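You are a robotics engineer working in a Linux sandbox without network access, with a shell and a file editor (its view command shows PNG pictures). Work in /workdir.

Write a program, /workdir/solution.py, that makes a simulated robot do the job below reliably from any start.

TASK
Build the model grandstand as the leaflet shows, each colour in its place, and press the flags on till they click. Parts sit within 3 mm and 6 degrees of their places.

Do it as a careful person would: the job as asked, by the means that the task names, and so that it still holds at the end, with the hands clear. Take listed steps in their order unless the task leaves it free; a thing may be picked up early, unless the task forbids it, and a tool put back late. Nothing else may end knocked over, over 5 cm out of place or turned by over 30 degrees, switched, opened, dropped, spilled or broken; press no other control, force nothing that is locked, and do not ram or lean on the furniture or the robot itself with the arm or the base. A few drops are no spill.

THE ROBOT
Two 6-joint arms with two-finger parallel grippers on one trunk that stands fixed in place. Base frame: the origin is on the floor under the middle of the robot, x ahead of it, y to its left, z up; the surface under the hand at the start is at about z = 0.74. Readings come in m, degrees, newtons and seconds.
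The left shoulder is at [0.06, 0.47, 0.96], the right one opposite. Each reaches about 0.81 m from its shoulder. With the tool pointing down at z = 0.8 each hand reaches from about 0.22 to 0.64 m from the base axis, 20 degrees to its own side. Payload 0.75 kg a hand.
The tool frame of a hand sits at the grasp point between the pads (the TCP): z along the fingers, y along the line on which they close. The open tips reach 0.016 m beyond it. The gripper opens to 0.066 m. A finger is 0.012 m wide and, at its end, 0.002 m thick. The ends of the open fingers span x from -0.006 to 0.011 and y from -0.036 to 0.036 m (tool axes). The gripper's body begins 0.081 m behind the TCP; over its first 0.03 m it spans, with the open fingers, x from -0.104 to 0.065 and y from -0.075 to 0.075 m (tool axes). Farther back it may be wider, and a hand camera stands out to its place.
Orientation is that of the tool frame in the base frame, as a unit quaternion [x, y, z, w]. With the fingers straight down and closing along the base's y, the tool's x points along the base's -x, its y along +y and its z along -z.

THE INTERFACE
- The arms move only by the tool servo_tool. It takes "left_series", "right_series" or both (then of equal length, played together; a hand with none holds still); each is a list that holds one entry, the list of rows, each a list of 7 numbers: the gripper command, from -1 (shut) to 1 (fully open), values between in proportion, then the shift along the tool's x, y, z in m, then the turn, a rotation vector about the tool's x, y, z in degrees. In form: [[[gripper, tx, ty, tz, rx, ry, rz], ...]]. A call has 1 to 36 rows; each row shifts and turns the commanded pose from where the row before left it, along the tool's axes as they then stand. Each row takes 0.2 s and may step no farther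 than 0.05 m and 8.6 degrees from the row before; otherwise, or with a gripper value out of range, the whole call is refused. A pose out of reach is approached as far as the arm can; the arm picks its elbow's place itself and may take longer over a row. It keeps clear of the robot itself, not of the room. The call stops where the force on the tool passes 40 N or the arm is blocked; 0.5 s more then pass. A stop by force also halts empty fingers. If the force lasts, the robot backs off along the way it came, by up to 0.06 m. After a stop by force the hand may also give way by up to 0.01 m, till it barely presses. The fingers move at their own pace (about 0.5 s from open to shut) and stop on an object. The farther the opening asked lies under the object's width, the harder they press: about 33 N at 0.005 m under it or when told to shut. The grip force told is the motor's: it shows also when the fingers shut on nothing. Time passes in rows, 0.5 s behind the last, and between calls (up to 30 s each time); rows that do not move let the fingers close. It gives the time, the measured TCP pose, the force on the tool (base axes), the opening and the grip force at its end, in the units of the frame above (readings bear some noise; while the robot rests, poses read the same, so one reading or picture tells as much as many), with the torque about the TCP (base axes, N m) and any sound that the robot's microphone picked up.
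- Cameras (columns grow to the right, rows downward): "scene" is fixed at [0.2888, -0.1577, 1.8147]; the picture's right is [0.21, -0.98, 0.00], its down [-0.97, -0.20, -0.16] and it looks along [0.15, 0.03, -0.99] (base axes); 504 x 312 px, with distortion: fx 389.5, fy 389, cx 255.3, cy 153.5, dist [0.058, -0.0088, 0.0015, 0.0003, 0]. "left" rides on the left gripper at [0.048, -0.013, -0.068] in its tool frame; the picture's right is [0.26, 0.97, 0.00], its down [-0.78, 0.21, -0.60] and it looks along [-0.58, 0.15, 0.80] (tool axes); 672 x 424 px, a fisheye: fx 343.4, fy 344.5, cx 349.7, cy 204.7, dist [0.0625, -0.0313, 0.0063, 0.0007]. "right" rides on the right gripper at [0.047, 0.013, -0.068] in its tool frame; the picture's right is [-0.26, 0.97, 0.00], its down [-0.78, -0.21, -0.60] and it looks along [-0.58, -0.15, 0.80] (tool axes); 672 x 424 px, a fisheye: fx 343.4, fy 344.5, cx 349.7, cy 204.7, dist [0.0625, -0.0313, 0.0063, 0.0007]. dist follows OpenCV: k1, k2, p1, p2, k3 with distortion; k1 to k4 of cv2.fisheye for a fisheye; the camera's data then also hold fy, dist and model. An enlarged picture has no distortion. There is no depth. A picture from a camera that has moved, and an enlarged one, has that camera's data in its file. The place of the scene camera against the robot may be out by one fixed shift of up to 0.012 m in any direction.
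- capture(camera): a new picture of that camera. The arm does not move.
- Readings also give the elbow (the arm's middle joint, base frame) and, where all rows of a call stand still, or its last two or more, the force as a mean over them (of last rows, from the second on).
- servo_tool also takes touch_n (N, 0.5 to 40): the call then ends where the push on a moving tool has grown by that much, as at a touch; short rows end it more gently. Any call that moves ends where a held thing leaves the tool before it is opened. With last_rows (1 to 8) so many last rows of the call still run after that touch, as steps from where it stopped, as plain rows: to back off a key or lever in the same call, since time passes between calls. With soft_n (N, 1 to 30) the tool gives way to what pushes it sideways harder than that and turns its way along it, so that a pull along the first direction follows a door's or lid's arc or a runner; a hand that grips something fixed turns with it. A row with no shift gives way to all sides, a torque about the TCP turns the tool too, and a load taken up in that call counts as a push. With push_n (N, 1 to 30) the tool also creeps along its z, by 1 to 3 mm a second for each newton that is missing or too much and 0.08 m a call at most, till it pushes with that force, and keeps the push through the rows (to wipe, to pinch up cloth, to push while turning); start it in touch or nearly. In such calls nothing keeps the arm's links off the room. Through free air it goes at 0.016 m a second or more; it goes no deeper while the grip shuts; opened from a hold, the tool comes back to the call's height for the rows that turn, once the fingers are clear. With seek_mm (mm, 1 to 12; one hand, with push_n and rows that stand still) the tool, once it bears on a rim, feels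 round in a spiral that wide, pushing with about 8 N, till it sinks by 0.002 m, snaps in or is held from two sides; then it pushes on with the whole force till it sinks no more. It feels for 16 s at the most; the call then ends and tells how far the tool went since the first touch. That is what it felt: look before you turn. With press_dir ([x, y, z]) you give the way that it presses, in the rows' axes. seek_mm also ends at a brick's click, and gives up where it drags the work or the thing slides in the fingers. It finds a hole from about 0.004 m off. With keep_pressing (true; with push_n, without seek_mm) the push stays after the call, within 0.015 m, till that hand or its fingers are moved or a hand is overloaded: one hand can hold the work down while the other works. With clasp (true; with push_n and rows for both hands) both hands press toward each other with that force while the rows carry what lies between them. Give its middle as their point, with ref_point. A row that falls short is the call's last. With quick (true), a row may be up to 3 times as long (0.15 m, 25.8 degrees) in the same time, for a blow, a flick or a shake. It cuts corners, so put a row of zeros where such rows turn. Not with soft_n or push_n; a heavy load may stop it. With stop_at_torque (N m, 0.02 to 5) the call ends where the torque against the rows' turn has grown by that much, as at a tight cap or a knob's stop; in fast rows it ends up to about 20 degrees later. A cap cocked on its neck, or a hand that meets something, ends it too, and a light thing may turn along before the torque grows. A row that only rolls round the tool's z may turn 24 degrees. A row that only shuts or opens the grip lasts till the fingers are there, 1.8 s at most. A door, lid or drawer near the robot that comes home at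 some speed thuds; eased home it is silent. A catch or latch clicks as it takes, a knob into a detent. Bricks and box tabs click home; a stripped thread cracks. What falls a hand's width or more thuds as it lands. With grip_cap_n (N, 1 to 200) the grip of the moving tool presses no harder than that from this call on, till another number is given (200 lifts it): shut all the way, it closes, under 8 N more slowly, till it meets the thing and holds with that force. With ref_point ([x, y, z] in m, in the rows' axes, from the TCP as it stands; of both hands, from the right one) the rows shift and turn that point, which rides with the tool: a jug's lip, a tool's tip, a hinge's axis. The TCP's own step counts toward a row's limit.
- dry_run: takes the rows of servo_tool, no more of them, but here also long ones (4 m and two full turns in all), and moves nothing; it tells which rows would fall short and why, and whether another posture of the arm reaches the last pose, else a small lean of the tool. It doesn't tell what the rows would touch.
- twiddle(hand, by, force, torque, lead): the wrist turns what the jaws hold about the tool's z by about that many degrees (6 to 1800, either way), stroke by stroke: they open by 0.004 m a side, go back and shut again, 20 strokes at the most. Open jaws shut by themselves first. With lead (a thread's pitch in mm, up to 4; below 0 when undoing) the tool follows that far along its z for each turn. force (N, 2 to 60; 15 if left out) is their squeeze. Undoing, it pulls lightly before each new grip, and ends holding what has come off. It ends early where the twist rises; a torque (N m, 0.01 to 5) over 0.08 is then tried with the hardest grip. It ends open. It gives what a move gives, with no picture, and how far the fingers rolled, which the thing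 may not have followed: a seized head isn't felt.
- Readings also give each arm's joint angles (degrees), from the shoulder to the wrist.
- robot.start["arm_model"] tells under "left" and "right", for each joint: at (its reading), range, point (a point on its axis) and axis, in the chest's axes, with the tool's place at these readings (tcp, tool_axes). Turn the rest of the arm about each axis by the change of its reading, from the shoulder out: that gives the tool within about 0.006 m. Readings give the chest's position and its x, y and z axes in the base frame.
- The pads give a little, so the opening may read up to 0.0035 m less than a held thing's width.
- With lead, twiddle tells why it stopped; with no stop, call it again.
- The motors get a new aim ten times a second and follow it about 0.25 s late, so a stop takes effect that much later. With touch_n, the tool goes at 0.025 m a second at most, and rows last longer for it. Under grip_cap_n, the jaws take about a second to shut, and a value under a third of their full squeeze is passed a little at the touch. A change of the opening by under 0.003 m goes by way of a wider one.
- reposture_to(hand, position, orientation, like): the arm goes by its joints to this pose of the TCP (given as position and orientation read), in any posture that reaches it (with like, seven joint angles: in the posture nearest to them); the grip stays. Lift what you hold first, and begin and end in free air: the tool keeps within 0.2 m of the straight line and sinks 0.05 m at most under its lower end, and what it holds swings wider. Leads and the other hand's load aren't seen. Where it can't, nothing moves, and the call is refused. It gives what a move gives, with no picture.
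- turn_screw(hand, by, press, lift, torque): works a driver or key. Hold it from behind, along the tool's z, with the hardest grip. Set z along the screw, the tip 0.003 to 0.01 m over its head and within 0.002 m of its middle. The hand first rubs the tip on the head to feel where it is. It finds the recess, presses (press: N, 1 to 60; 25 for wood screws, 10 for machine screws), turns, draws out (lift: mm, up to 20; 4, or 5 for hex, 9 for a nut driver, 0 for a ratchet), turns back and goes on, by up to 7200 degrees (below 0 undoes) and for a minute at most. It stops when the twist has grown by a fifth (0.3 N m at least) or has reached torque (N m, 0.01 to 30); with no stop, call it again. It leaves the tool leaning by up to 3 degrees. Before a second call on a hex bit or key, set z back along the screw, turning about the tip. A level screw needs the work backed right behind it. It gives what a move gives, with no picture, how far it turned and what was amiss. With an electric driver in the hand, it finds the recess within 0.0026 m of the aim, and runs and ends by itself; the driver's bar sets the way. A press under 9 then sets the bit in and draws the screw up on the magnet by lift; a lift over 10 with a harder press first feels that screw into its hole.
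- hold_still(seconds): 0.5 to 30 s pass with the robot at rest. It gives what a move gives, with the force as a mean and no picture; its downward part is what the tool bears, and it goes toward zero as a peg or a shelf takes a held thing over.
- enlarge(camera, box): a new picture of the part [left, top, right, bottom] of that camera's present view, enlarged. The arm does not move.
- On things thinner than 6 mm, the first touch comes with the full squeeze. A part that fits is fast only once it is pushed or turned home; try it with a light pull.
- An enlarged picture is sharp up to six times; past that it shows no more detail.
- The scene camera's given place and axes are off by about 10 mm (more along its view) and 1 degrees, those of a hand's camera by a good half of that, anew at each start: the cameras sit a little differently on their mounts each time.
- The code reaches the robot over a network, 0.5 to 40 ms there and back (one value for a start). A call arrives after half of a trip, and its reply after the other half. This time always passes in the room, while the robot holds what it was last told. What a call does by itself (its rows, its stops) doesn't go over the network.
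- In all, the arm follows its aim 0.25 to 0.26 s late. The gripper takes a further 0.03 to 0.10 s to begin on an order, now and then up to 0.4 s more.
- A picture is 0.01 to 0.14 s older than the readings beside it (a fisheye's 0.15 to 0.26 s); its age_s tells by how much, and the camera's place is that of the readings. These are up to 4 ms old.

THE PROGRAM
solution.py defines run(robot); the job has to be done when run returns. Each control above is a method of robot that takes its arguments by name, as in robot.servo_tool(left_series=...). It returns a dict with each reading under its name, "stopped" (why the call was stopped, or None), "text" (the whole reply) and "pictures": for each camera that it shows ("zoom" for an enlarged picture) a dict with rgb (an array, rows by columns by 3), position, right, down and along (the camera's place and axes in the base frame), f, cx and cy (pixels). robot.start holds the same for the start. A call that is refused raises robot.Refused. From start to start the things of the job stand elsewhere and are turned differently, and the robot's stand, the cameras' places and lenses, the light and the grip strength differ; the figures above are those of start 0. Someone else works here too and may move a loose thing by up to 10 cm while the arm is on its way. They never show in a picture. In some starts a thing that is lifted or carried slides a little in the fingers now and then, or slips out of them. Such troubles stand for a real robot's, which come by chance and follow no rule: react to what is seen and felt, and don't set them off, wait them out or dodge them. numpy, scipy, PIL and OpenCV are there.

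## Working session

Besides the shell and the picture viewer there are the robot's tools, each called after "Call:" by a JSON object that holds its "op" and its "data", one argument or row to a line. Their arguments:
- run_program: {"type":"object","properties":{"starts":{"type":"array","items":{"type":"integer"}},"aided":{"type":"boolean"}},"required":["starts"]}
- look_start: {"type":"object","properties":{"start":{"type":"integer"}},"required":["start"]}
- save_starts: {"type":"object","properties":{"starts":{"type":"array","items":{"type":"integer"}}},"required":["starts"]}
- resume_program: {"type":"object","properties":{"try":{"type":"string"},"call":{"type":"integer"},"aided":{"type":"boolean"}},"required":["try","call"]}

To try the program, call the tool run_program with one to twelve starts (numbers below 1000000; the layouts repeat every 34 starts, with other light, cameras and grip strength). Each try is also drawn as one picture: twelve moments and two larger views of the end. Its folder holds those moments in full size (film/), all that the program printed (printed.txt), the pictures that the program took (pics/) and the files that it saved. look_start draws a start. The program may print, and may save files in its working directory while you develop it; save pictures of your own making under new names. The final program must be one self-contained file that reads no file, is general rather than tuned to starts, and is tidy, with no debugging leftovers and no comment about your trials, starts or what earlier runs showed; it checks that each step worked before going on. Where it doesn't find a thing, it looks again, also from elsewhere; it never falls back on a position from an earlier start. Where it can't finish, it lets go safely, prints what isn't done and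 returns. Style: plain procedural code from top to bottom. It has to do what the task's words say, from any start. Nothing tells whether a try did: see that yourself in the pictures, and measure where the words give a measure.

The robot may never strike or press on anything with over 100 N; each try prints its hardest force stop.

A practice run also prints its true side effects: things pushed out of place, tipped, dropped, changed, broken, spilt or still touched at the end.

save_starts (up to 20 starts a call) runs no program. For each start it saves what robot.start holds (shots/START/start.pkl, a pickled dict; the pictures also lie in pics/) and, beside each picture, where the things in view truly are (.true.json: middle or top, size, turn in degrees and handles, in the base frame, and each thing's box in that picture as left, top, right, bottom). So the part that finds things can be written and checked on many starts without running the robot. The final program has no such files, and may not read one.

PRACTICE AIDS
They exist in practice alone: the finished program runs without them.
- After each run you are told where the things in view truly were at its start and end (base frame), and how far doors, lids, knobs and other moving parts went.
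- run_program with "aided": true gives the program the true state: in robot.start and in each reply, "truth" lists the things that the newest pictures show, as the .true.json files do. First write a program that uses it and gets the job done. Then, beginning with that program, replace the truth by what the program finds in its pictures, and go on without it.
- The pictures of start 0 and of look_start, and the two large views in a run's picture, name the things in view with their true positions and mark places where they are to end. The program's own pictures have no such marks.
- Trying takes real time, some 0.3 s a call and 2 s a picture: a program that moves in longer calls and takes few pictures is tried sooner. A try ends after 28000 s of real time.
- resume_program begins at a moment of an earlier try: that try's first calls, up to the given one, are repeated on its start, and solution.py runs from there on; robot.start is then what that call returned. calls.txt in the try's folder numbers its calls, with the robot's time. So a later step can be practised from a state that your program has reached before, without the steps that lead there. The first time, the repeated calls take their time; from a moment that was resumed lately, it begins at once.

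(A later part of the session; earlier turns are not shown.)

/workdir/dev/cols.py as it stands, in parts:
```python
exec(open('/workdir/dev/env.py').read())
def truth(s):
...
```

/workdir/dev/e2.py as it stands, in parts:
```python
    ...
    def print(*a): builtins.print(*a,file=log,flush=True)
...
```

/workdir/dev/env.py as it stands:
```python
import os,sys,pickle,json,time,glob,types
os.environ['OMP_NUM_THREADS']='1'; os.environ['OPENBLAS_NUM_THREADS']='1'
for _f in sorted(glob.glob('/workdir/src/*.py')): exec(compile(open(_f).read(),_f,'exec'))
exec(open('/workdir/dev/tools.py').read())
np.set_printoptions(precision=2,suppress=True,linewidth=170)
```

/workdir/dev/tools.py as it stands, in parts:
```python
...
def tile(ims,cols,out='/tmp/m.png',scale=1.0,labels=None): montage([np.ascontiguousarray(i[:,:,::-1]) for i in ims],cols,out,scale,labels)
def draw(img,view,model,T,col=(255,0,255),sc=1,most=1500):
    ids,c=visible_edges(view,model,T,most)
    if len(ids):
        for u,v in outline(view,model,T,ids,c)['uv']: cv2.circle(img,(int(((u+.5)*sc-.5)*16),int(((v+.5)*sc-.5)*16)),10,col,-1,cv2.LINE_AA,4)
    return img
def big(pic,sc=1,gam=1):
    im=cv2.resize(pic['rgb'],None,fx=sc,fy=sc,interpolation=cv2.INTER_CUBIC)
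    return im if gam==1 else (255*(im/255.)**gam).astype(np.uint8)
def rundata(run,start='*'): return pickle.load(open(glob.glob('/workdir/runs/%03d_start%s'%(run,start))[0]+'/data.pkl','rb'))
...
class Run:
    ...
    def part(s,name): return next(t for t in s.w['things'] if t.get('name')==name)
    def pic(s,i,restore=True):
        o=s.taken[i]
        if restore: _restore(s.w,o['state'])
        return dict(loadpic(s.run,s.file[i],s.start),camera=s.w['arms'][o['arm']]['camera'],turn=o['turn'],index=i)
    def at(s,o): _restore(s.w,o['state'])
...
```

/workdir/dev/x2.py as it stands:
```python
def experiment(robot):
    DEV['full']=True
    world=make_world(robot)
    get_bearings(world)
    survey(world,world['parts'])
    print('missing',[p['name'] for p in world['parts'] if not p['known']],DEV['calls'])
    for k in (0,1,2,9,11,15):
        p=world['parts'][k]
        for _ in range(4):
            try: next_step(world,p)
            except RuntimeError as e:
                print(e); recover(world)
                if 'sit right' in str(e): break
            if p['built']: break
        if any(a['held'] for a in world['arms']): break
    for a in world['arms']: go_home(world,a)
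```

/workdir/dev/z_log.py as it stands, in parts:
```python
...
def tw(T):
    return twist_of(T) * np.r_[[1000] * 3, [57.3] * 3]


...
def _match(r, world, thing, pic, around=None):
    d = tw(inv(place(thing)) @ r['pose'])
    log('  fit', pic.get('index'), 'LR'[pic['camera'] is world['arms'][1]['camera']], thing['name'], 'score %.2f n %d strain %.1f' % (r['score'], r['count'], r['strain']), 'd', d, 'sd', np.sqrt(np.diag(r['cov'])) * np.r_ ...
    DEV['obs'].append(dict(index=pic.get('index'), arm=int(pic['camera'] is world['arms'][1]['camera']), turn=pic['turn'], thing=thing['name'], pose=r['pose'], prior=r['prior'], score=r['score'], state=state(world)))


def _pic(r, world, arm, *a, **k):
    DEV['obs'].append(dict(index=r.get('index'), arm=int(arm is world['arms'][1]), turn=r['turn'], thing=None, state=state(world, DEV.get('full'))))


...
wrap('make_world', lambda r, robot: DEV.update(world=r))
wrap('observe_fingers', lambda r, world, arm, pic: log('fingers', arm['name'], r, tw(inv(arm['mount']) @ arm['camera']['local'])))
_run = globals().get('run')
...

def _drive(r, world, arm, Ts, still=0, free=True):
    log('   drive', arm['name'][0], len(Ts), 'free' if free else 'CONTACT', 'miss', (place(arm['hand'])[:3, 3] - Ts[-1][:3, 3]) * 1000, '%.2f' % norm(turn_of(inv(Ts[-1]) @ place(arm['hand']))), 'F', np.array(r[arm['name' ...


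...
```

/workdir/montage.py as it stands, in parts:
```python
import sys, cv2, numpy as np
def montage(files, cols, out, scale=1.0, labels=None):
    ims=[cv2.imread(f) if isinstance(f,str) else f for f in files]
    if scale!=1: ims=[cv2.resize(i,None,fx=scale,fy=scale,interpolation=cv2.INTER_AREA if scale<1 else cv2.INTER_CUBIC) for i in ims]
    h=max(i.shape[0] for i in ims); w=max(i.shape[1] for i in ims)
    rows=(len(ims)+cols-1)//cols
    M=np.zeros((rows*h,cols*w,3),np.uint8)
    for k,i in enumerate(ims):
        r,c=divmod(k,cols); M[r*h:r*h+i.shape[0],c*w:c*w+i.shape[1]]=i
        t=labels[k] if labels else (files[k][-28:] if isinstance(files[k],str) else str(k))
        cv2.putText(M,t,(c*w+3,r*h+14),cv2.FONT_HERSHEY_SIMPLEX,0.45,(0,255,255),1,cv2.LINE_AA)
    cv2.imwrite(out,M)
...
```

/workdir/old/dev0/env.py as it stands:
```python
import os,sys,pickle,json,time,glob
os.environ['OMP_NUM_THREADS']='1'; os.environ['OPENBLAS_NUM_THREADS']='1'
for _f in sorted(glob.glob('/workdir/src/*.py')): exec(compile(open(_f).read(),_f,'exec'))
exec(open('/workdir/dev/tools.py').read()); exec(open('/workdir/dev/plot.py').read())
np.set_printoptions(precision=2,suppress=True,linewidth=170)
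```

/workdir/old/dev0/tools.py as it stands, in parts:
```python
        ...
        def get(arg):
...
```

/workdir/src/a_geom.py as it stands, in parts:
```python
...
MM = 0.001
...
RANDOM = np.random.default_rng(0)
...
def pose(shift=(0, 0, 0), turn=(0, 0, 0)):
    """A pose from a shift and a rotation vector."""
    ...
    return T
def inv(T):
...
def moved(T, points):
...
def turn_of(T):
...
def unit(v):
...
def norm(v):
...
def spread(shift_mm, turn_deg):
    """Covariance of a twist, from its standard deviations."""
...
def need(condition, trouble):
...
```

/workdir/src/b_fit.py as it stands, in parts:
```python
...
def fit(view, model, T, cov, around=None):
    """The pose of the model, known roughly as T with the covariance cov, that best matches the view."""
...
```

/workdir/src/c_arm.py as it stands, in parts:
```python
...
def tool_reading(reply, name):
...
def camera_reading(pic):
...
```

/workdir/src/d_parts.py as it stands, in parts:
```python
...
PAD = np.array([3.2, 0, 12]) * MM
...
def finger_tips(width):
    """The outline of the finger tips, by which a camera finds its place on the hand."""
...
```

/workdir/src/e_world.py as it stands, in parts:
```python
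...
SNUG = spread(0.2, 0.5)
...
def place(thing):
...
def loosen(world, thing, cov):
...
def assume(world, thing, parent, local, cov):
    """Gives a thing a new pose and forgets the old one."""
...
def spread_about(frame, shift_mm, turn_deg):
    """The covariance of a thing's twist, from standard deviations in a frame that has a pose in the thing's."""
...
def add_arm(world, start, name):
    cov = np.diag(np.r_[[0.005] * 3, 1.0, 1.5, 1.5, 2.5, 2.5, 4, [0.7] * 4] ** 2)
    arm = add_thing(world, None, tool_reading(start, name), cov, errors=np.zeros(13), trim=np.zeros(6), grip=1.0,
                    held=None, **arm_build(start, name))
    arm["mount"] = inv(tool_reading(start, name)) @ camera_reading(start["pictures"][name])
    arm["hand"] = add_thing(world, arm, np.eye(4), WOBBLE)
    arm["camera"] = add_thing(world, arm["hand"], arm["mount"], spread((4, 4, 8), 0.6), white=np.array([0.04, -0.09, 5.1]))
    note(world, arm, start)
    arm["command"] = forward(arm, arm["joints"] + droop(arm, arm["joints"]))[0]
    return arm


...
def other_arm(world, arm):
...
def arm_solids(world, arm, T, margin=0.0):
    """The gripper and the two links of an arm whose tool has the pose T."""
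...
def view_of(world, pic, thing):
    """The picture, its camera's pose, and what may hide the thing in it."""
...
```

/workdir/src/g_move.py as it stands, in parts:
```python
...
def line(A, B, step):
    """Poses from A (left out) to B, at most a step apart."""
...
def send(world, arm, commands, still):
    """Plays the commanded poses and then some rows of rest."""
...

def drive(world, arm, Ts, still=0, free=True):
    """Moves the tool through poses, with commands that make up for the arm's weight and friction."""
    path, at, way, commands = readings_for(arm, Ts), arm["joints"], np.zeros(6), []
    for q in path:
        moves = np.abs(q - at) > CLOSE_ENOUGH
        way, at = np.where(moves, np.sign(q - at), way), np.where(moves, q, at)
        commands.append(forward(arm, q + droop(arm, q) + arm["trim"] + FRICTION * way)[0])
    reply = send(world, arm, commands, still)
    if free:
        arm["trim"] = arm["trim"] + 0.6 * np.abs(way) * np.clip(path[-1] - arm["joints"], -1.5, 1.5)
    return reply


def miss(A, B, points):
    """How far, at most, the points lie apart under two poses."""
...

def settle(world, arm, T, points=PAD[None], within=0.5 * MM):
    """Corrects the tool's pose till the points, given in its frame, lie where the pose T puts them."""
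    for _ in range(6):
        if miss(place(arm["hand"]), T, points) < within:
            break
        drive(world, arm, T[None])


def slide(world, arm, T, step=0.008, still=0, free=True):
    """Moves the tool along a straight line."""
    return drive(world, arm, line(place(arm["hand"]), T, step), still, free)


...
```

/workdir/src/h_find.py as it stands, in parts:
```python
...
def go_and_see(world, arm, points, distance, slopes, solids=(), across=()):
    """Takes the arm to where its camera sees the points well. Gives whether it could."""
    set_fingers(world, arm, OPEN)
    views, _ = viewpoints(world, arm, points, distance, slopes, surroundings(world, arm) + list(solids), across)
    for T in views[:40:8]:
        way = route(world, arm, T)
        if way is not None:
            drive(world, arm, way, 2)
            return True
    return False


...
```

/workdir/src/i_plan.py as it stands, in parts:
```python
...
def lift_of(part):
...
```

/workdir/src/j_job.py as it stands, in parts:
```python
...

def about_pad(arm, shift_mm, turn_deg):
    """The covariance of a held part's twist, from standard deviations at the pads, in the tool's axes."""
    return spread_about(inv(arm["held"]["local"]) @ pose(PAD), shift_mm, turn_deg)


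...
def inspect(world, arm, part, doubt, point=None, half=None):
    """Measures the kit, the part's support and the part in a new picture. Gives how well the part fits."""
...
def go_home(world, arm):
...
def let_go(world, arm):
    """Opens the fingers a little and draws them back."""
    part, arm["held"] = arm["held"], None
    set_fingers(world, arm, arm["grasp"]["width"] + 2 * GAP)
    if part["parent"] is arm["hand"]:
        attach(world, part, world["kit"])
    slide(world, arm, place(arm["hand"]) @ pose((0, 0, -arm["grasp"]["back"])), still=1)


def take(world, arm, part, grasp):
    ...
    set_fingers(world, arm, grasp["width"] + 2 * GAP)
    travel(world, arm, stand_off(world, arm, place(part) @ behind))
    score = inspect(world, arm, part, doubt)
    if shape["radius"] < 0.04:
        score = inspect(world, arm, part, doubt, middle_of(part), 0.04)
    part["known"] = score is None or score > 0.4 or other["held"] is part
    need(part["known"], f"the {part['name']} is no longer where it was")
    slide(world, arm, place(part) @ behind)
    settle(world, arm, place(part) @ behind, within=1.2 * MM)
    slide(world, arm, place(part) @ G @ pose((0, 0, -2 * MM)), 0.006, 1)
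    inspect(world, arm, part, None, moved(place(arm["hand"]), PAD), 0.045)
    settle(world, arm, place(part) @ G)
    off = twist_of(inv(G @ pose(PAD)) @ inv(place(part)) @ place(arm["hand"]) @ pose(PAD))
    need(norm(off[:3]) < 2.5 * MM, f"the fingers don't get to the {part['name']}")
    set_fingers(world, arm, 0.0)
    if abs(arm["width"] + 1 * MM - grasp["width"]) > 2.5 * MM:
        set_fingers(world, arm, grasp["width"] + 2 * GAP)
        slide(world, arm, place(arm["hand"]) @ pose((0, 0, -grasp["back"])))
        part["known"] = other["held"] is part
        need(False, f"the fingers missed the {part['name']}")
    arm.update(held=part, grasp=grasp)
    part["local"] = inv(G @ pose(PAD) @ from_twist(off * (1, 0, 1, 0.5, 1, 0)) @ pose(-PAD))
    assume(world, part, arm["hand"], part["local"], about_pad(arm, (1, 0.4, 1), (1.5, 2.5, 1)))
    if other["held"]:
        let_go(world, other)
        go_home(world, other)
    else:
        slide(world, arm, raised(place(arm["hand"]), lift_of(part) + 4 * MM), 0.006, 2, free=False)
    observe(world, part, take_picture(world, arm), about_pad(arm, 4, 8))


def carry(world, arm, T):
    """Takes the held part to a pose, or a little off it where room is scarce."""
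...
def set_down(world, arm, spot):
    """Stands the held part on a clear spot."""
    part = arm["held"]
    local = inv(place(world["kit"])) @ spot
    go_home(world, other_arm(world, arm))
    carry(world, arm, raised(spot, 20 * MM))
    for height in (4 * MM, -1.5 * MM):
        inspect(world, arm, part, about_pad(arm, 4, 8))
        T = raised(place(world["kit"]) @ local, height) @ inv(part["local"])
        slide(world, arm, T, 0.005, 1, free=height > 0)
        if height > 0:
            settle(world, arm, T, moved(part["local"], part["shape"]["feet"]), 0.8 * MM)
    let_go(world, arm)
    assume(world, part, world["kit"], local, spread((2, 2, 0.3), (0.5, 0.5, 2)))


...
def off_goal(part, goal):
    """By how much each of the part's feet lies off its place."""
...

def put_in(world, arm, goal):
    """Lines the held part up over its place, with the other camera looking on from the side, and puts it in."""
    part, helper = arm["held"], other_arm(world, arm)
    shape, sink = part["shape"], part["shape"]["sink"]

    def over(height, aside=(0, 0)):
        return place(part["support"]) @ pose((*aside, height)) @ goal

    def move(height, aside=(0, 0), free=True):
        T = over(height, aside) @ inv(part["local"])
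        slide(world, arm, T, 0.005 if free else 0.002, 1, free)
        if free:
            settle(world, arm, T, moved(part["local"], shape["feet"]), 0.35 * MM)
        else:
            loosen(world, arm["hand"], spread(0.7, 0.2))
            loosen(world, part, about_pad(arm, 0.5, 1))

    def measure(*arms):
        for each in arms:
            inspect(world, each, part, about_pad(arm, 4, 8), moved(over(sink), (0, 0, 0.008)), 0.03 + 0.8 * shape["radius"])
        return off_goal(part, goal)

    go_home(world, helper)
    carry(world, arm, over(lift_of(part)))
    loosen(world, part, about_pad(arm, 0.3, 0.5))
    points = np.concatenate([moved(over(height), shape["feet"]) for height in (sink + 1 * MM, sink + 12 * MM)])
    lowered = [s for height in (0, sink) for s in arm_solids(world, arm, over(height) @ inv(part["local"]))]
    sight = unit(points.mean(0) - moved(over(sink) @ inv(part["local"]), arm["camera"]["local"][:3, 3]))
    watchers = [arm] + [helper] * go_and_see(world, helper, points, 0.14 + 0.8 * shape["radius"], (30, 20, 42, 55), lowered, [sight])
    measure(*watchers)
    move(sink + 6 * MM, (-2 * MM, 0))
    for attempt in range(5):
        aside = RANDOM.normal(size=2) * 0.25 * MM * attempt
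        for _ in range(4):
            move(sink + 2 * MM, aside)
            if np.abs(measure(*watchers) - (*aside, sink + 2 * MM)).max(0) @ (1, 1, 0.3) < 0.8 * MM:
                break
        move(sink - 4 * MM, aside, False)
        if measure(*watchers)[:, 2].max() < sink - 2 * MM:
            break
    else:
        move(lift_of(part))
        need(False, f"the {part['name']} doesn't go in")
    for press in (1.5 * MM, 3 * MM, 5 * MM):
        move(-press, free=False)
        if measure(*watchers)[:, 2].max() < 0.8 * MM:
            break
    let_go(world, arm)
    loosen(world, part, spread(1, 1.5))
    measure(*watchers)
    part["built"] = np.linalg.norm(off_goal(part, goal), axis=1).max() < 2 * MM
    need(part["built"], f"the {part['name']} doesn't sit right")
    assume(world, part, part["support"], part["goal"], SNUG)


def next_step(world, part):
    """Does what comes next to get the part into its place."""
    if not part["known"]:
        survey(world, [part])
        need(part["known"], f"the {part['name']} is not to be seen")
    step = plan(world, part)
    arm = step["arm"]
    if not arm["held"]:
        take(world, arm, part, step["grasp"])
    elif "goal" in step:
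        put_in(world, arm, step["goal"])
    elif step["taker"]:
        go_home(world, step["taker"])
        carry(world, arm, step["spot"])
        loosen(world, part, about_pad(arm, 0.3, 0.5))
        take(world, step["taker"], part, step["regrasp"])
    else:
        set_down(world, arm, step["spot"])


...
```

```bash
cd /workdir; cat > /tmp/v.py <<'EOF'
exec(open('/workdir/dev/env.py').read())
# usage: run start idx[:thing,thing] ...
R=Run(int(sys.argv[1]),int(sys.argv[2])); ims=[]
for a in sys.argv[3:]:
    i=int(a.split(':')[0]); pic=R.pic(i); w=R.w
    later=[o for o in R.obs if o.get('index') is not None and o['index']>i]
    fits=[o for o in R.obs if o.get('index')==i and o.get('thing')]
    im=big(pic,1).copy(); plain=a.endswith('p')
    if not a.endswith(':'):
        for o in {o['thing']:o for o in fits}.values():
            R.at(o); t=R.part(o['thing']); draw(im,view_of(w,pic,t),t['shape'],o['pose'],(255,0,255) if t is not w['kit'] else (0,255,255),most=500)
        R.pic(i); arm=pic['camera']['parent']['parent']
        draw(im,(pic,place(pic['camera'])@pic['turn'],[]),finger_tips(arm['width']),place(arm['hand']),(0,255,0))
    if im.shape[0]!=672: im=np.vstack([im,np.zeros((672-im.shape[0],672,3),np.uint8)])
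    cv2.putText(im,str(i),(5,20),0,0.7,(255,255,0),2); ims.append(im)
n=len(ims)
tile(ims,min(n,2 if n<=4 else 3),scale=1.0 if n<=2 else 0.8 if n<=4 else 0.66)
EOF
cp /tmp/v.py dev/v.py; python dev/v.py 16 3 67 75 119 120; sed -n '/STEP/,$p' runs/016_start1/log.txt | cut -c1-175 | grep -v drive | head -24; grep fingers runs/016_start[13]/log.txt | head
```

```text
  46   68.7 STEP left frame
  46   68.7 PLAN left frame right 1.1 pad [13.  0. 37.] w 6.0 tilt 14 az 0 goal
  48   75.5    fingers r 14.0 -> 13.7
  50   79.3   fit 50 R kit score 0.74 n 500 strain 0.2 d [-0.84 -0.22 -0.37  0.   -0.05  0.08] sd [0.37 0.15 0.71 0.11 0.18 0.06]
  50   79.3   fit 50 R left frame score 0.66 n 305 strain 0.3 d [ 0.06 -0.05 -0.24 -0.07 -0.1  -0.02] sd [0.3  0.18 0.25 0.22 0.33 0.16]
  55   84.0   fit 55 R kit score 0.81 n 109 strain 0.8 d [ 0.45  0.61  1.07  0.18  0.03 -0.03] sd [0.32 0.16 0.78 0.16 0.2  0.11]
  55   84.0   fit 55 R left frame score 0.83 n 365 strain 1.0 d [ 0.01 -0.01 -0.21 -0.11  0.11  0.04] sd [0.24 0.11 0.13 0.13 0.23 0.08]
  62   89.5    fingers r 0.0 -> 4.8
  64   91.6   fit 64 R left frame score 0.67 n 277 strain 1.5 d [-0.27 -0.33 -0.09  0.17 -0.59 -0.01] sd [0.71 0.1  0.26 0.14 0.93 0.24]
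  64   91.6 STEP left frame
  64   91.6 PLAN left frame right 0.5 pad [14.26  0.38 37.44] w 6.0 tilt 15 az 0 goal
  65   95.7    fingers l 66.0 -> 66.0
  67  100.7   fit 67 R kit score 0.96 n 330 strain 0.2 d [-0.46  0.18  0.37 -0.11  0.   -0.09] sd [0.14 0.07 0.13 0.09 0.1  0.08]
  67  100.7   fit 67 R left frame score 0.78 n 295 strain 3.0 d [ 0.49  0.44 -0.2  -0.05 -0.34 -0.07] sd [0.28 0.07 0.19 0.1  0.44 0.13]
  68  100.7   fit 68 L kit score 0.86 n 500 strain 1.0 d [-0.79  0.81 -0.84 -0.16 -0.09  0.15] sd [0.06 0.24 0.08 0.03 0.04 0.03]
  68  100.7   fit 68 L left frame score 0.88 n 258 strain 1.3 d [ 0.22  0.01 -0.19 -0.05 -0.15  0.01] sd [0.08 0.16 0.06 0.13 0.08 0.12]
  68  100.7    off left frame min [ 0.09 -0.08 25.71] max [ 0.12  0.33 26.37] tw [ 0.11  0.12 26.04 -0.05 -0.48  0.3 ]
  83  111.9   fit 83 R kit score 0.95 n 335 strain 3.0 d [-0.68 -1.01 -1.39 -0.13  0.11  0.05] sd [0.12 0.06 0.1  0.06 0.1  0.05]
  83  111.9   fit 83 R left frame score 0.62 n 313 strain 12.8 d [-0.06 -0.22  0.01  0.01  0.   -0.  ] sd [0.1  0.06 0.11 0.08 0.11 0.08]
  84  111.9   fit 84 L kit score 0.87 n 500 strain 0.1 d [-0.07 -0.09 -0.06 -0.   -0.02  0.  ] sd [0.05 0.22 0.08 0.02 0.04 0.03]
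  84  111.9   fit 84 L left frame score 0.55 n 284 strain 4.1 d [-0.32 -0.22  0.12  0.03 -0.07  0.07] sd [0.08 0.18 0.09 0.1  0.09 0.09]
  84  111.9   fit 84 L left frame score 0.86 n 272 strain 0.2 d [-0.59 -0.92 -1.29 -0.4   0.14  0.12] sd [0.08 0.45 0.07 0.5  0.08 0.5 ]
  84  111.9    off left frame min [-0.79 -1.    7.15] max [-0.78 -0.99  7.7 ] tw [-0.79 -0.99  7.42 -0.37  0.37 -0.01]
  92  117.5   fit 92 R kit score 0.96 n 317 strain 6.6 d [ 0.81  0.52  1.26  0.11 -0.05 -0.13] sd [0.11 0.06 0.09 0.06 0.1  0.05]
runs/016_start1/log.txt:   4   10.2 fingers right True [ -0.17  -1.17 -10.35   0.1   -0.11  -0.32]
runs/016_start1/log.txt:   6   12.2 fingers right True [ -0.07  -1.19 -10.39   0.06  -0.17  -0.36]
runs/016_start1/log.txt:  19   34.9 fingers left True [-1.49  1.04  9.65 -0.25 -0.11  0.64]
runs/016_start1/log.txt:  29   53.7    fingers r 66.0 -> 66.0
runs/016_start1/log.txt:  37   56.6    fingers l 66.0 -> 66.0
runs/016_start1/log.txt:  40   65.0    fingers r 66.0 -> 66.0
runs/016_start1/log.txt:  48   75.5    fingers r 14.0 -> 13.7
runs/016_start1/log.txt:  62   89.5    fingers r 0.0 -> 4.8
runs/016_start1/log.txt:  65   95.7    fingers l 66.0 -> 66.0
runs/016_start1/log.txt: 118  132.9    fingers r 14.0 -> 13.8
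```

View /tmp/m.png

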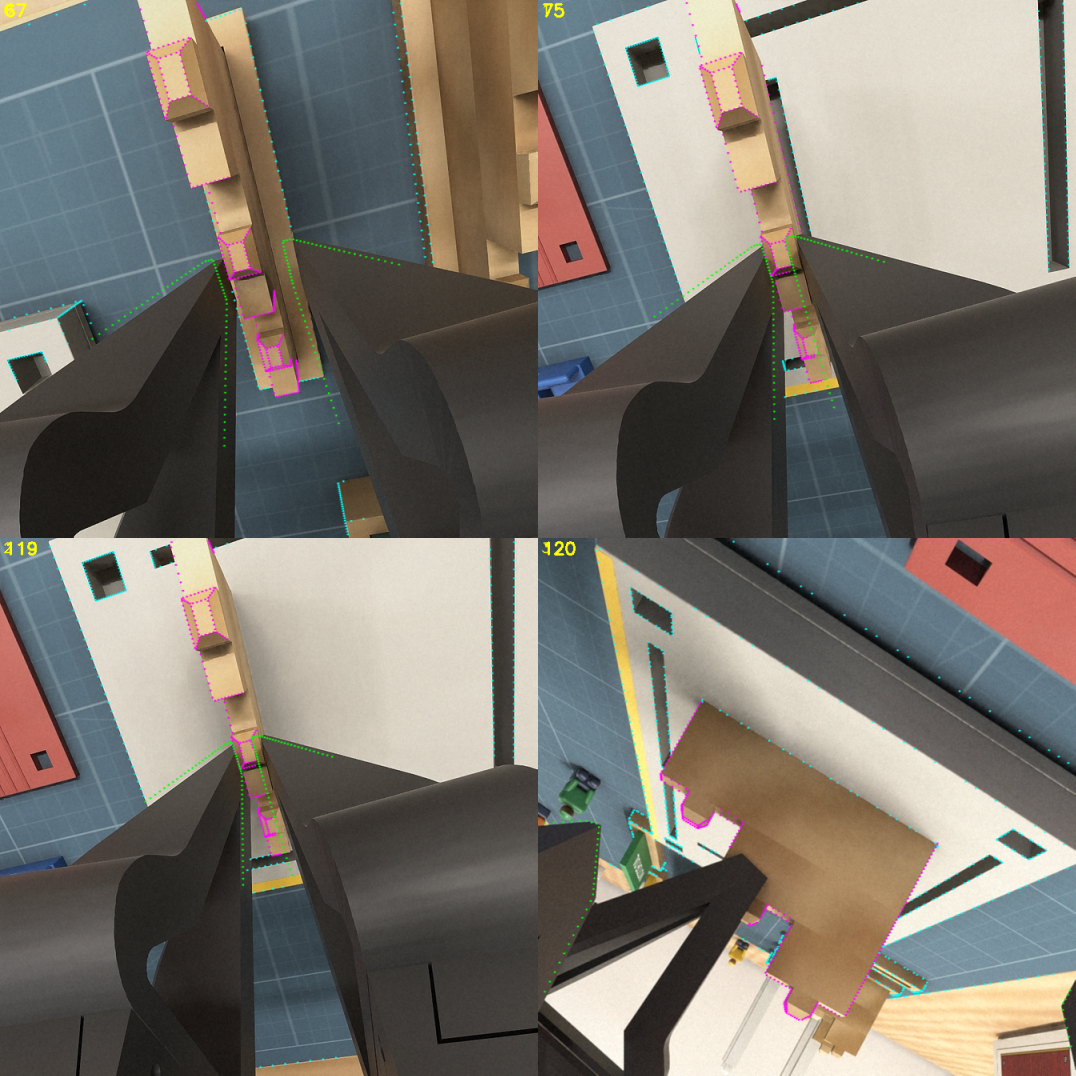

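```bash
cd /workdir; cat > /tmp/p.py <<'EOF'
exec(open('/workdir/dev/env.py').read())
for s in (3,1):
    R=Run(16,s); w=R.w
    cam={a['name']:a['camera']['local'].copy() for a in w['arms']}
    last=None
    for i in sorted(R.taken):
        pic=R.pic(i); arm=pic['camera']['parent']['parent']
        if arm['name']!='right' or (arm['width']>0.06 and i>14): continue
        m=finger_tips(arm['width']); out=[]
        C=arm['camera']['local']@pic['turn']
        for side in (-1,1):
            keep=m['at'][:,1]*side>0
            mm={k:(v if k in('solids','black') else v[keep]) for k,v in m.items()}
            r=fit((pic,C,[]),mm,np.eye(4),spread((1.5,2,0.01),0.01)); out.append('%.2f n%d %s'%(r['score'],r['count'],tw(r['pose'])[:2]))
        print(s,i,'w %.1f'%(arm['width']*1000),pic.get('model'),out,tw(inv(arm['mount'])@arm['camera']['local']))
EOF
python /tmp/p.py
```

```text
3 4 w 66.0 fisheye ['0.61 n60 [2.81 7.97]', '0.74 n60 [3.26 1.94]'] [0. 0. 0. 0. 0. 0.]
3 6 w 66.0 fisheye ['0.87 n60 [0.35 0.02]', '0.90 n60 [ 0.2 -0.2]'] [-3.91  4.69 -7.85 -0.66 -0.19  0.66]
3 7 w 66.0 fisheye ['0.88 n60 [ 0.11 -0.  ]', '0.92 n60 [ 0.05 -0.05]'] [-3.79  4.85 -7.99 -0.68 -0.18  0.6 ]
3 9 w 66.0 fisheye ['0.95 n60 [0.27 0.15]', '0.91 n60 [0.37 0.29]'] [-3.81  4.85 -7.99 -0.68 -0.17  0.61]
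3 11 w 66.0 fisheye ['0.97 n60 [0.74 1.14]', '0.91 n60 [0.8  1.42]'] [-3.84  4.86 -7.98 -0.68 -0.16  0.61]
3 13 w 66.0 fisheye ['0.40 n60 [0.06 0.3 ]', '0.92 n60 [0.06 0.1 ]'] [-3.82  4.85 -7.98 -0.68 -0.17  0.61]
3 63 w 14.3 fisheye ['0.87 n60 [-0.39  1.99]', '0.63 n60 [-0.27  1.9 ]'] [-3.86  4.95 -8.02 -0.64 -0.16  0.6 ]
3 67 w 14.3 None ['0.94 n60 [-0.42  2.  ]', '0.66 n60 [-0.26  1.9 ]'] [-3.85  4.95 -8.01 -0.65 -0.17  0.6 ]
3 72 w 5.3 fisheye ['0.62 n60 [-0.41  1.94]', '0.61 n60 [-0.12  1.82]'] [-3.84  4.97 -8.01 -0.64 -0.17  0.6 ]
3 75 w 5.3 None ['0.65 n60 [-0.42  2.12]', '0.81 n60 [-0.19  1.92]'] [-4.13  5.02 -8.04 -0.64 -0.14  0.55]
3 91 w 5.3 None ['0.66 n60 [-0.24  1.86]', '0.82 n60 [-0.02  1.67]'] [-4.14  5.   -8.04 -0.65 -0.14  0.55]
3 100 w 5.3 None ['0.66 n60 [-0.63  1.74]', '0.81 n60 [-0.38  1.54]'] [-4.14  4.87 -7.99 -0.67 -0.14  0.57]
3 107 w 5.3 None ['0.64 n60 [-0.61  2.09]', '0.81 n60 [-0.42  1.93]'] [-4.14  4.87 -7.99 -0.67 -0.14  0.57]
3 116 w 5.3 None ['0.64 n60 [-0.49  2.07]', '0.85 n60 [-0.29  1.9 ]'] [-4.13  4.92 -7.98 -0.66 -0.15  0.57]
3 119 w 5.3 None ['0.64 n60 [-0.51  2.  ]', '0.83 n60 [-0.31  1.83]'] [-4.14  4.94 -7.95 -0.65 -0.14  0.55]
3 122 w 5.3 None ['0.68 n60 [-0.59  1.72]', '0.80 n60 [-0.4   1.64]'] [-4.14  4.94 -7.95 -0.65 -0.14  0.55]
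1 4 w 66.0 fisheye ['0.66 n60 [-3.28  1.88]', '0.92 n60 [-3.59 -2.74]'] [0. 0. 0. 0. 0. 0.]
1 6 w 66.0 fisheye ['0.85 n60 [0.09 0.1 ]', '0.91 n60 [0.01 0.02]'] [ -0.22  -1.17 -10.34   0.1   -0.08  -0.31]
1 7 w 66.0 fisheye ['0.86 n60 [0.02 0.02]', '0.91 n60 [ 0.01 -0.01]'] [ -0.07  -1.19 -10.39   0.06  -0.17  -0.36]
1 9 w 66.0 fisheye ['0.91 n60 [-0.51 -0.45]', '0.93 n60 [-0.22 -0.46]'] [ -0.08  -1.19 -10.39   0.06  -0.17  -0.36]
1 11 w 66.0 fisheye ['0.98 n60 [-0.79 -1.27]', '0.69 n60 [-0.53 -1.21]'] [ -0.06  -1.18 -10.4    0.07  -0.18  -0.36]
1 13 w 66.0 fisheye ['0.32 n60 [ 0.59 -0.63]', '0.92 n60 [ 0.73 -0.53]'] [ -0.06  -1.22 -10.42   0.04  -0.18  -0.36]
1 50 w 13.7 fisheye ['0.84 n60 [ 0.38 -0.32]', '0.83 n60 [ 0.46 -0.49]'] [ -0.08  -1.25 -10.43   0.03  -0.16  -0.36]
1 55 w 13.7 None ['0.96 n60 [-0.26 -0.17]', '0.89 n60 [-0.1  -0.41]'] [ -0.07  -1.23 -10.42   0.04  -0.17  -0.36]
1 64 w 4.8 fisheye ['0.43 n60 [-2.55 -5.84]', '0.71 n46 [-0.08 -0.41]'] [ -0.06  -1.24 -10.41   0.03  -0.17  -0.36]
1 67 w 4.8 None ['0.48 n60 [-2.64 -5.21]', '0.71 n46 [-0.09  0.14]'] [  0.03  -1.19 -10.32   0.03  -0.17  -0.35]
1 83 w 4.8 None ['0.46 n60 [-2.62 -5.56]', '0.70 n46 [-0.08 -0.13]'] [  0.01  -1.2  -10.34   0.03  -0.17  -0.35]
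1 92 w 4.8 None ['0.46 n60 [-2.86 -5.83]', '0.70 n46 [-0.37 -0.38]'] [ -0.03  -1.16 -10.35   0.04  -0.14  -0.35]
1 101 w 4.8 None ['0.45 n60 [-2.8  -5.67]', '0.66 n46 [-0.25 -0.25]'] [ -0.02  -1.17 -10.35   0.04  -0.15  -0.35]
1 110 w 4.8 None ['0.45 n60 [-2.33 -5.38]', '0.69 n46 [ 0.11 -0.02]'] [ -0.03  -1.21 -10.33   0.04  -0.15  -0.32]
1 113 w 4.8 None ['0.49 n60 [-2.14 -4.41]', '0.68 n46 [-0.18 -0.19]'] [ -0.05  -1.23 -10.35   0.03  -0.14  -0.32]
1 116 w 4.8 None ['0.51 n60 [-1.92 -4.2 ]', '0.77 n46 [ 0.05 -0.03]'] [ -0.04  -1.23 -10.36   0.03  -0.14  -0.32]
```

```bash
cd /workdir; cat > /tmp/p.py <<'EOF'
exec(open('/workdir/dev/env.py').read())
for s in (3,1):
    R=Run(16,s); w=R.w
    for i in sorted(R.taken):
        pic=R.pic(i); arm=pic['camera']['parent']['parent']
        if arm['name']!='right' or (arm['width']>0.06 and i>14) or i>100: continue
        print(s,i,pic.get('model'),tw(pic['turn']),pic['position'],pic['along'],pic['f'],pic['cx'],pic['cy'])
print(open('runs/016_start3/pics/'+sorted(os.listdir('runs/016_start3/pics'))[-2]).read())
EOF
python /tmp/p.py
```

```text
3 4 fisheye [ 0.22  0.25 -0.32 -0.   -0.07 -0.14] [ 0.36 -0.09  1.11] [ 0.43 -0.15 -0.89] 343.4 349.7 204.7
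3 6 fisheye [ 0.15 -0.05 -0.17 -0.01 -0.12 -0.03] [ 0.38 -0.14  1.07] [ 0.57 -0.17 -0.81] 343.4 349.7 204.7
3 7 fisheye [ 0.15 -0.05 -0.17 -0.01 -0.13 -0.02] [ 0.38 -0.14  1.07] [ 0.57 -0.17 -0.81] 343.4 349.7 204.7
3 9 fisheye [ 0.26 -0.38 -0.47 -0.06 -0.09 -0.08] [ 0.38 -0.17  0.99] [ 0.7   0.32 -0.64] 343.4 349.7 204.7
3 11 fisheye [ 0.78 -0.78 -1.31 -0.02  0.11  0.02] [ 0.46 -0.22  0.97] [ 0.1   0.81 -0.57] 343.4 349.7 204.7
3 13 fisheye [ 0.15 -0.19 -0.03 -0.08 -0.01 -0.06] [ 0.37 -0.14  0.99] [ 0.51 -0.44 -0.74] 343.4 349.7 204.7
3 63 fisheye [ 2.06 -0.29 -0.49 -0.12 -0.05 -0.03] [ 0.56 -0.27  0.91] [-0.37  0.09 -0.92] 343.4 349.7 204.7
3 67 None [ 2.08 -0.55 -0.41 -0.23 -0.11 -0.04] [ 0.56 -0.27  0.88] [-0.37  0.1  -0.93] 629.6 303.6 458.9
3 72 fisheye [ 2.11 -0.59 -0.43 -0.23 -0.04 -0.08] [ 0.56 -0.27  0.9 ] [-0.37  0.1  -0.93] 343.4 349.7 204.7
3 75 None [ 2.25 -0.49 -0.46 -0.11 -0.   -0.15] [ 0.49 -0.01  0.91] [-0.36  0.1  -0.93] 589.8 289.2 436.9
3 91 None [ 2.09 -0.66 -0.45 -0.16 -0.08 -0.03] [ 0.49 -0.01  0.9 ] [-0.36  0.09 -0.93] 517.1 294.6 389.7
3 100 None [ 2.05 -0.37 -0.37 -0.24 -0.06 -0.12] [ 0.49 -0.01  0.89] [-0.36  0.09 -0.93] 496.4 309.7 373.4
1 4 fisheye [ 0.43  0.1   0.12 -0.06 -0.06  0.07] [ 0.36 -0.09  1.11] [ 0.43 -0.15 -0.89] 343.4 349.7 204.7
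1 6 fisheye [ 0.41  0.17  0.11 -0.   -0.06  0.1 ] [ 0.32 -0.14  1.07] [ 0.57 -0.18 -0.8 ] 343.4 349.7 204.7
1 7 fisheye [ 0.41  0.17  0.11 -0.   -0.06  0.1 ] [ 0.32 -0.14  1.07] [ 0.57 -0.18 -0.8 ] 343.4 349.7 204.7
1 9 fisheye [ 0.19  0.31  0.57 -0.11 -0.09 -0.03] [ 0.33 -0.17  0.99] [ 0.72  0.26 -0.64] 343.4 349.7 204.7
1 11 fisheye [-0.41  0.76  0.78 -0.07 -0.12 -0.01] [ 0.41 -0.22  0.97] [ 0.17  0.8  -0.58] 343.4 349.7 204.7
1 13 fisheye [-0.28 -0.34 -0.28 -0.09 -0.06  0.02] [ 0.33 -0.14  0.99] [ 0.45 -0.49 -0.75] 343.4 349.7 204.7
1 50 fisheye [-0.24 -0.26 -0.16 -0.1   0.03  0.02] [ 0.43 -0.24  0.9 ] [ 0.74 -0.21 -0.64] 343.4 349.7 204.7
1 55 None [ 0.12  0.21 -0.12 -0.1  -0.06  0.03] [ 0.44 -0.24  0.85] [ 0.74 -0.21 -0.64] 662.3 349.0 412.5
1 64 fisheye [-0.16  0.2  -0.37 -0.08  0.01  0.06] [ 0.45 -0.24  0.88] [ 0.75 -0.21 -0.63] 343.4 349.7 204.7
1 67 None [ 0.32 -0.07 -0.03 -0.11 -0.03  0.05] [0.37 0.02 0.89] [ 0.75 -0.21 -0.63] 507.8 383.2 383.0
1 83 None [ 0.07  0.06 -0.28 -0.06 -0.04 -0.01] [0.37 0.02 0.87] [ 0.73 -0.22 -0.64] 418.7 370.6 325.8
1 92 None [-0.13  0.18  0.13 -0.09 -0.07  0.01] [0.37 0.02 0.87] [ 0.74 -0.22 -0.64] 430.4 372.5 333.0
{"position": [0.4707, 0.2165, 0.8407], "right": [0.8521, 0.1956, -0.4855], "down": [0.4922, 0.0156, 0.8703], "along": [0.1778, -0.9806, -0.083], "f": 929.0, "cx": 351.4, "cy": 638.5, "age_s": 0.21}
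```

```bash
cd /workdir; cat > /tmp/p.py <<'EOF'
exec(open('/workdir/dev/env.py').read())
m=0
for s in (0,1,4,5,7,10,14,15):
    obs=rundata(15,s)[0]
    a=[norm(turn_of(o['turn'])) for o in obs if 'turn' in o]; print(s,len(a),max(a))
EOF
python /tmp/p.py; grep -n '"turn"\|turn=inv\|camera_reading' src/*.py; grep -n "turn'" dev/tools.py dev/z_log.py dev/v.py | cut -c1-80
```

```text
0 76 0.2720737395233823
1 78 0.23986448268204646
4 71 0.2726352945491205
5 66 0.286671852945227
7 78 0.19223857600126737
10 96 0.18352908849907373
14 50 0.20925277608467088
15 72 0.19358533192004604
src/c_arm.py:26:def camera_reading(pic):
src/e_world.py:85:    arm["mount"] = inv(tool_reading(start, name)) @ camera_reading(start["pictures"][name])
src/e_world.py:177:    return dict(pic, camera=arm["camera"], turn=inv(arm["reading"] @ arm["mount"]) @ camera_reading(pic))
src/e_world.py:189:    return pic, place(pic["camera"]) @ pic["turn"], blockers
src/e_world.py:243:    result = fit((pic, place(camera) @ pic["turn"], []), finger_tips(arm["width"]), place(hand), prior)
dev/tools.py:46:        return dict(loadpic(s.run,s.file[i],s.start),camera=s.w[
dev/z_log.py:70:    DEV['obs'].append(dict(index=pic.get('index'), arm=int(pic['
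dev/z_log.py:74:    DEV['obs'].append(dict(index=r.get('index'), arm=int(arm is 
dev/v.py:13:        draw(im,(pic,place(pic['camera'])@pic['turn'],[]),finger_tip
```

```bash
cd /workdir; python - <<'EOF'
import re
def sub(f,a,b,c=1):
    s=open(f).read(); assert a in s,(f,a); open(f,'w').write(s.replace(a,b) if c==0 else s.replace(a,b,c))
sub('src/e_world.py',', turn=inv(arm["reading"] @ arm["mount"]) @ camera_reading(pic))',')')
sub('src/e_world.py','place(pic["camera"]) @ pic["turn"]','place(pic["camera"])')
sub('src/e_world.py','place(camera) @ pic["turn"]','place(camera)')
sub('src/e_world.py','''    arm["mount"] = inv(tool_reading(start, name)) @ camera_reading(start["pictures"][name])
''','''    mount = inv(tool_reading(start, name)) @ camera_reading(start["pictures"][name])
''')
sub('src/e_world.py','arm["hand"], arm["mount"], spread','arm["hand"], mount, spread')
sub('dev/z_log.py',"turn=pic['turn'], ",''); sub('dev/z_log.py',"turn=r['turn'], ",'')
sub('dev/z_log.py',"tw(inv(arm['mount']) @ arm['camera']['local'])","arm['camera']['local'][:3, 3] * 1000")
sub('dev/z_log.py',"def _drive(r, world, arm, Ts, still=0, free=True):","def _drive(r, world, arm, Ts, free=True):")
sub('dev/tools.py',",turn=o['turn']",""); sub('dev/v.py',"@pic['turn']","")
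sub('src/g_move.py','def drive(world, arm, Ts, still=0, free=True):','def drive(world, arm, Ts, free=True):')
sub('src/g_move.py','reply = send(world, arm, commands, still)','reply = send(world, arm, commands, 2)')
sub('src/g_move.py','0.6 * np.abs(way) * np.clip(path[-1] - arm["joints"], -1.5, 1.5)','0.45 * np.abs(way) * np.clip(path[-1] - arm["joints"], -0.8, 0.8)')
sub('src/g_move.py','''def settle(world, arm, T, points=PAD[None], within=0.5 * MM):
    """Corrects the tool's pose till the points, given in its frame, lie where the pose T puts them."""
    for _ in range(6):
        if miss(place(arm["hand"]), T, points) < within:
            break
        drive(world, arm, T[None])


def slide(world, arm, T, step=0.008, still=0, free=True):
    """Moves the tool along a straight line."""
    return drive(world, arm, line(place(arm["hand"]), T, step), still, free)
''','''def settle(world, arm, T, within, points=PAD[None]):
    """Corrects the tool's pose till the points, given in its frame, lie where the pose T puts them,
    within so many mm sideways and in height."""
    for _ in range(5):
        off = (moved(place(arm["hand"]), points) - moved(T, points)) / MM
        if np.linalg.norm(off[:, :2], axis=1).max() < within[0] and np.abs(off[:, 2]).max() < within[1]:
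            break
        drive(world, arm, T[None])


def slide(world, arm, T, step=0.008, free=True):
    """Moves the tool along a straight line."""
    return drive(world, arm, line(place(arm["hand"]), T, step), free)
''')
sub('src/g_move.py','drive(world, arm, way, 2)','drive(world, arm, way)')
sub('src/h_find.py','drive(world, arm, way, 2)','drive(world, arm, way)')
f='src/j_job.py'
sub(f,'''def about_pad(arm, shift_mm, turn_deg):
    """The covariance of a held part's twist, from standard deviations at the pads, in the tool's axes."""
    return spread_about(inv(arm["held"]["local"]) @ pose(PAD), shift_mm, turn_deg)
''','''def about_pad(part, shift_mm, turn_deg):
    """The covariance of a held part's twist, from standard deviations at the pads, in the tool's axes."""
    return spread_about(inv(part["local"]) @ pose(PAD), shift_mm, turn_deg)
''')
sub(f,'about_pad(arm,','about_pad(part,',0)
sub(f,'-arm["grasp"]["back"])), still=1)','-arm["grasp"]["back"])))')
sub(f,'''    settle(world, arm, place(part) @ behind, within=1.2 * MM)
    slide(world, arm, place(part) @ G @ pose((0, 0, -2 * MM)), 0.006, 1)
''','''    settle(world, arm, place(part) @ behind, (1.5, 2.5))
    slide(world, arm, place(part) @ G @ pose((0, 0, -1 * MM)), 0.006)
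''')
sub(f,'settle(world, arm, place(part) @ G)','settle(world, arm, place(part) @ G, (1, 1))')
sub(f,'0.006, 2, free=False)','0.006, False)')
sub(f,'''        slide(world, arm, T, 0.005, 1, free=height > 0)
        if height > 0:
            settle(world, arm, T, moved(part["local"], part["shape"]["feet"]), 0.8 * MM)
''','''        slide(world, arm, T, 0.005, height > 0)
''')
s=open(f).read()
a=s.index('def put_in'); b=s.index('def next_step')
s=s[:a]+'''def put_in(world, arm, goal):
    """Lines the held part up over its place, with the other camera looking on from the side, and puts it in."""
    part, helper = arm["held"], other_arm(world, arm)
    shape, sink = part["shape"], part["shape"]["sink"]
    hover, slipped = sink + 4 * MM, about_pad(part, 4, 8)

    def over(height, aside=(0, 0)):
        return place(part["support"]) @ pose((*aside, height)) @ goal

    def tool_at(height, aside=(0, 0)):
        return over(height, aside) @ inv(part["local"])

    def push(height, aside=(0, 0)):
        slide(world, arm, tool_at(height, aside), 0.003, False)
        loosen(world, arm["hand"], spread(0.7, 0.2))
        loosen(world, part, about_pad(part, 0.5, 1))

    def measure():
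        for each in watchers:
            inspect(world, each, part, slipped, moved(over(sink), (0, 0, 0.008)), 0.03 + 0.8 * shape["radius"])
        return off_goal(part, goal)

    go_home(world, helper)
    carry(world, arm, over(lift_of(part)))
    loosen(world, part, about_pad(part, 0.3, 0.5))
    points = np.concatenate([moved(over(height), shape["feet"]) for height in (sink + 1 * MM, sink + 12 * MM)])
    lowered = [s for height in (0, sink) for s in arm_solids(world, arm, tool_at(height))]
    sight = unit(points.mean(0) - moved(tool_at(sink), arm["camera"]["local"][:3, 3]))
    watchers = [arm] + [helper] * go_and_see(world, helper, points, 0.14 + 0.8 * shape["radius"], (30, 20, 42, 55), lowered, [sight])
    measure()
    stops = [place(arm["hand"]), tool_at(sink + 14 * MM, (-2 * MM, 0)), tool_at(hover + 1 * MM, (-2 * MM, 0))]
    drive(world, arm, np.concatenate([line(A, B, 0.005) for A, B in zip(stops, stops[1:])]))
    for attempt in range(5):
        aside = RANDOM.normal(size=2) * 0.2 * MM * attempt
        if attempt:
            slide(world, arm, tool_at(hover + 1 * MM, aside), 0.003, False)
        for _ in range(3):
            settle(world, arm, tool_at(hover, aside), (0.6, 2), moved(part["local"], shape["feet"]))
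            if np.abs(measure()[:, :2] - aside).max() < 0.9 * MM:
                break
        push(sink - 4 * MM, aside)
        if measure()[:, 2].max() < sink - 2 * MM:
            break
    else:
        slide(world, arm, tool_at(lift_of(part)))
        need(False, f"the {part['name']} doesn't go in")
    for press in (1.5 * MM, 3 * MM, 5 * MM):
        push(-press)
        if measure()[:, 2].max() < 0.8 * MM:
            break
    let_go(world, arm)
    loosen(world, part, spread(1, 1.5))
    part["built"] = np.linalg.norm(measure(), axis=1).max() < 2 * MM
    need(part["built"], f"the {part['name']} doesn't sit right")
    assume(world, part, part["support"], part["goal"], SNUG)


'''+s[b:]
open(f,'w').write(s)
EOF
./mk.sh dev dev/x2.py
```

```text
1910 solution.py
```

Call:
{"op": "run_program", "data": {
  "starts": [1,3]
}}

```text
start 1: the program ran to its end; ended at 422 s after 380 calls; force stops 0; side effects: stand wall is still touched; picture: runs/020_start1/film.png
truly, at the start (base frame, m): stepped frame middle [0.495, -0.255, 0.78], turned -90.0 degrees; stepped frame middle [0.495, -0.307, 0.78], turned -90.0 degrees; stepped frame middle [0.495, -0.359, 0.78], turned -90.0 degrees; seat row middle [0.316, 0.205, 0.755], turned -90.0 degrees; spectator figure middle [0.451, -0.591, 0.754], turned 69.0 degrees; seat row middle [0.262, 0.205, 0.755], turned -90.0 degrees; spectator figure middle [0.282, -0.032, 0.76], turned 131.0 degrees; seat row middle [0.37, 0.205, 0.755], turned -90.0 degrees; spectator figure middle [0.288, 0.001, 0.76], turned 94.0 degrees; wall panel middle [0.4, -0.365, 0.796], turned -90.0 degrees; advert board middle [0.338, -0.43, 0.762], turned -90.0 degrees; advert board middle [0.338, -0.295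, 0.762], turned -90.0 degrees; roof post middle [0.465, -0.42, 0.806], turned -90.0 degrees; roof post middle [0.465, -0.472, 0.806], turned -90.0 degrees; roof post middle [0.52, -0.42, 0.806], turned -90.0 degrees; roof post middle [0.52, -0.472, 0.806], turned -90.0 degrees
truly, at the end (base frame, m): stepped frame middle [0.42, 0.005, 0.786], turned -90.0 degrees; stepped frame middle [0.42, -0.075, 0.786], turned -90.0 degrees; stepped frame middle [0.42, -0.155, 0.786], turned -90.0 degrees; seat row middle [0.316, 0.205, 0.755], turned -90.0 degrees; seat row middle [0.262, 0.205, 0.755], turned -90.0 degrees; spectator figure middle [0.282, -0.032, 0.76], turned 132.0 degrees; seat row middle [0.37, 0.205, 0.755], turned -90.0 degrees; spectator figure middle [0.288, 0.001, 0.76], turned 94.0 degrees; wall panel middle [0.473, -0.075, 0.833], turned -90.0 degrees; advert board middle [0.338, -0.43, 0.762], turned -90.0 degrees; advert board middle [0.338, -0.295, 0.762], turned -90.0 degrees; roof post middle [0.465, -0.42, 0.806], turned -90.0 degrees; roof post middle [0.465, -0.472, 0.806], turned -90.0 degrees; roof post middle [0.52, -0.42, 0.806], turned -90.0 degrees; roof post middle [0.52, -0.472, 0.806], turned -90.0 degrees; grandstand roof middle [0.478, 0.205, 0.759], turned -90.0 degrees
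missing [] 50
the left frame doesn't sit right
the middle frame doesn't sit right
the right frame doesn't sit right
the wall doesn't go in
the wall doesn't go in
the wall doesn't go in
obot))
    ~~~~~~~~~~~~~~~~~~~~~~~~~~~~~~~~~^^^^^^^^^^^^
  File "solution.py", line 1910, in experiment
    for a in world['arms']: go_home(world,a)
                            ~~~~~~~^^^^^^^^^
  File "solution.py", line 1583, in go_home
    travel(world, arm, home(arm))
    ~~~~~~^^^^^^^^^^^^^^^^^^^^^^^
  File "solution.py", line 1130, in travel
    need(way is not None, f"the {arm['name']} arm has no free way")
    ~~~~^^^^^^^^^^^^^^^^^^^^^^^^^^^^^^^^^^^^^^^^^^^^^^^^^^^^^^^^^^^
  File "solution.py", line 92, in need
    raise RuntimeError(trouble)
RuntimeError: the right arm has no free way

start 3: the program ran to its end; ended at 516 s after 409 calls; force stops 0; side effects: none; picture: runs/020_start3/film.png
truly, at the start (base frame, m): stepped frame middle [0.545, -0.255, 0.78], turned -90.0 degrees; stepped frame middle [0.545, -0.307, 0.78], turned -90.0 degrees; stepped frame middle [0.545, -0.359, 0.78], turned -90.0 degrees; seat row middle [0.35, 0.23, 0.755], turned 85.0 degrees; spectator figure middle [0.476, -0.562, 0.754], turned 177.0 degrees; seat row middle [0.268, 0.252, 0.753], turned 89.0 degrees; spectator figure middle [0.352, -0.225, 0.76], turned 158.0 degrees; seat row middle [0.42, 0.205, 0.755], turned -90.0 degrees; spectator figure middle [0.284, -0.407, 0.76], turned -29.0 degrees; wall panel middle [0.45, -0.365, 0.796], turned -90.0 degrees; advert board middle [0.388, -0.43, 0.762], turned -90.0 degrees; advert board middle [0.388, -0.295, 0.762], turned -90.0 degrees; roof post middle [0.515, -0.42, 0.806], turned -90.0 degrees;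 roof post middle [0.515, -0.472, 0.806], turned -90.0 degrees; roof post middle [0.57, -0.42, 0.806], turned -90.0 degrees; roof post middle [0.57, -0.472, 0.806], turned -90.0 degrees
truly, at the end (base frame, m): stepped frame middle [0.47, 0.005, 0.786], turned -90.0 degrees; stepped frame middle [0.47, -0.075, 0.786], turned -90.0 degrees; stepped frame middle [0.47, -0.155, 0.786], turned -90.0 degrees; seat row middle [0.35, 0.23, 0.755], turned 86.0 degrees; spectator figure middle [0.476, -0.562, 0.754], turned 177.0 degrees; seat row middle [0.268, 0.252, 0.753], turned 90.0 degrees; spectator figure middle [0.352, -0.225, 0.76], turned 158.0 degrees; seat row middle [0.42, 0.205, 0.755], turned -90.0 degrees; spectator figure middle [0.284, -0.407, 0.76], turned -29.0 degrees; wall panel middle [0.523, -0.075, 0.802], turned -90.0 degrees; advert board middle [0.388, -0.43, 0.762], turned -90.0 degrees; advert board middle [0.417, -0.126, 0.768], turned -90.0 degrees; roof post middle [0.515, -0.42, 0.806], turned -90.0 degrees; roof post middle [0.515, -0.472, 0.806], turned -90.0 degrees; roof post middle [0.57, -0.42, 0.806], turned -90.0 degrees; roof post middle [0.417, -0.188, 0.812], turned 90.0 degrees
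missing [] 44
the left frame doesn't sit right
the middle frame doesn't sit right
the right frame doesn't go in
the right frame doesn't sit right
the wall doesn't go in
the green board doesn't sit right
the front right post doesn't sit right
```

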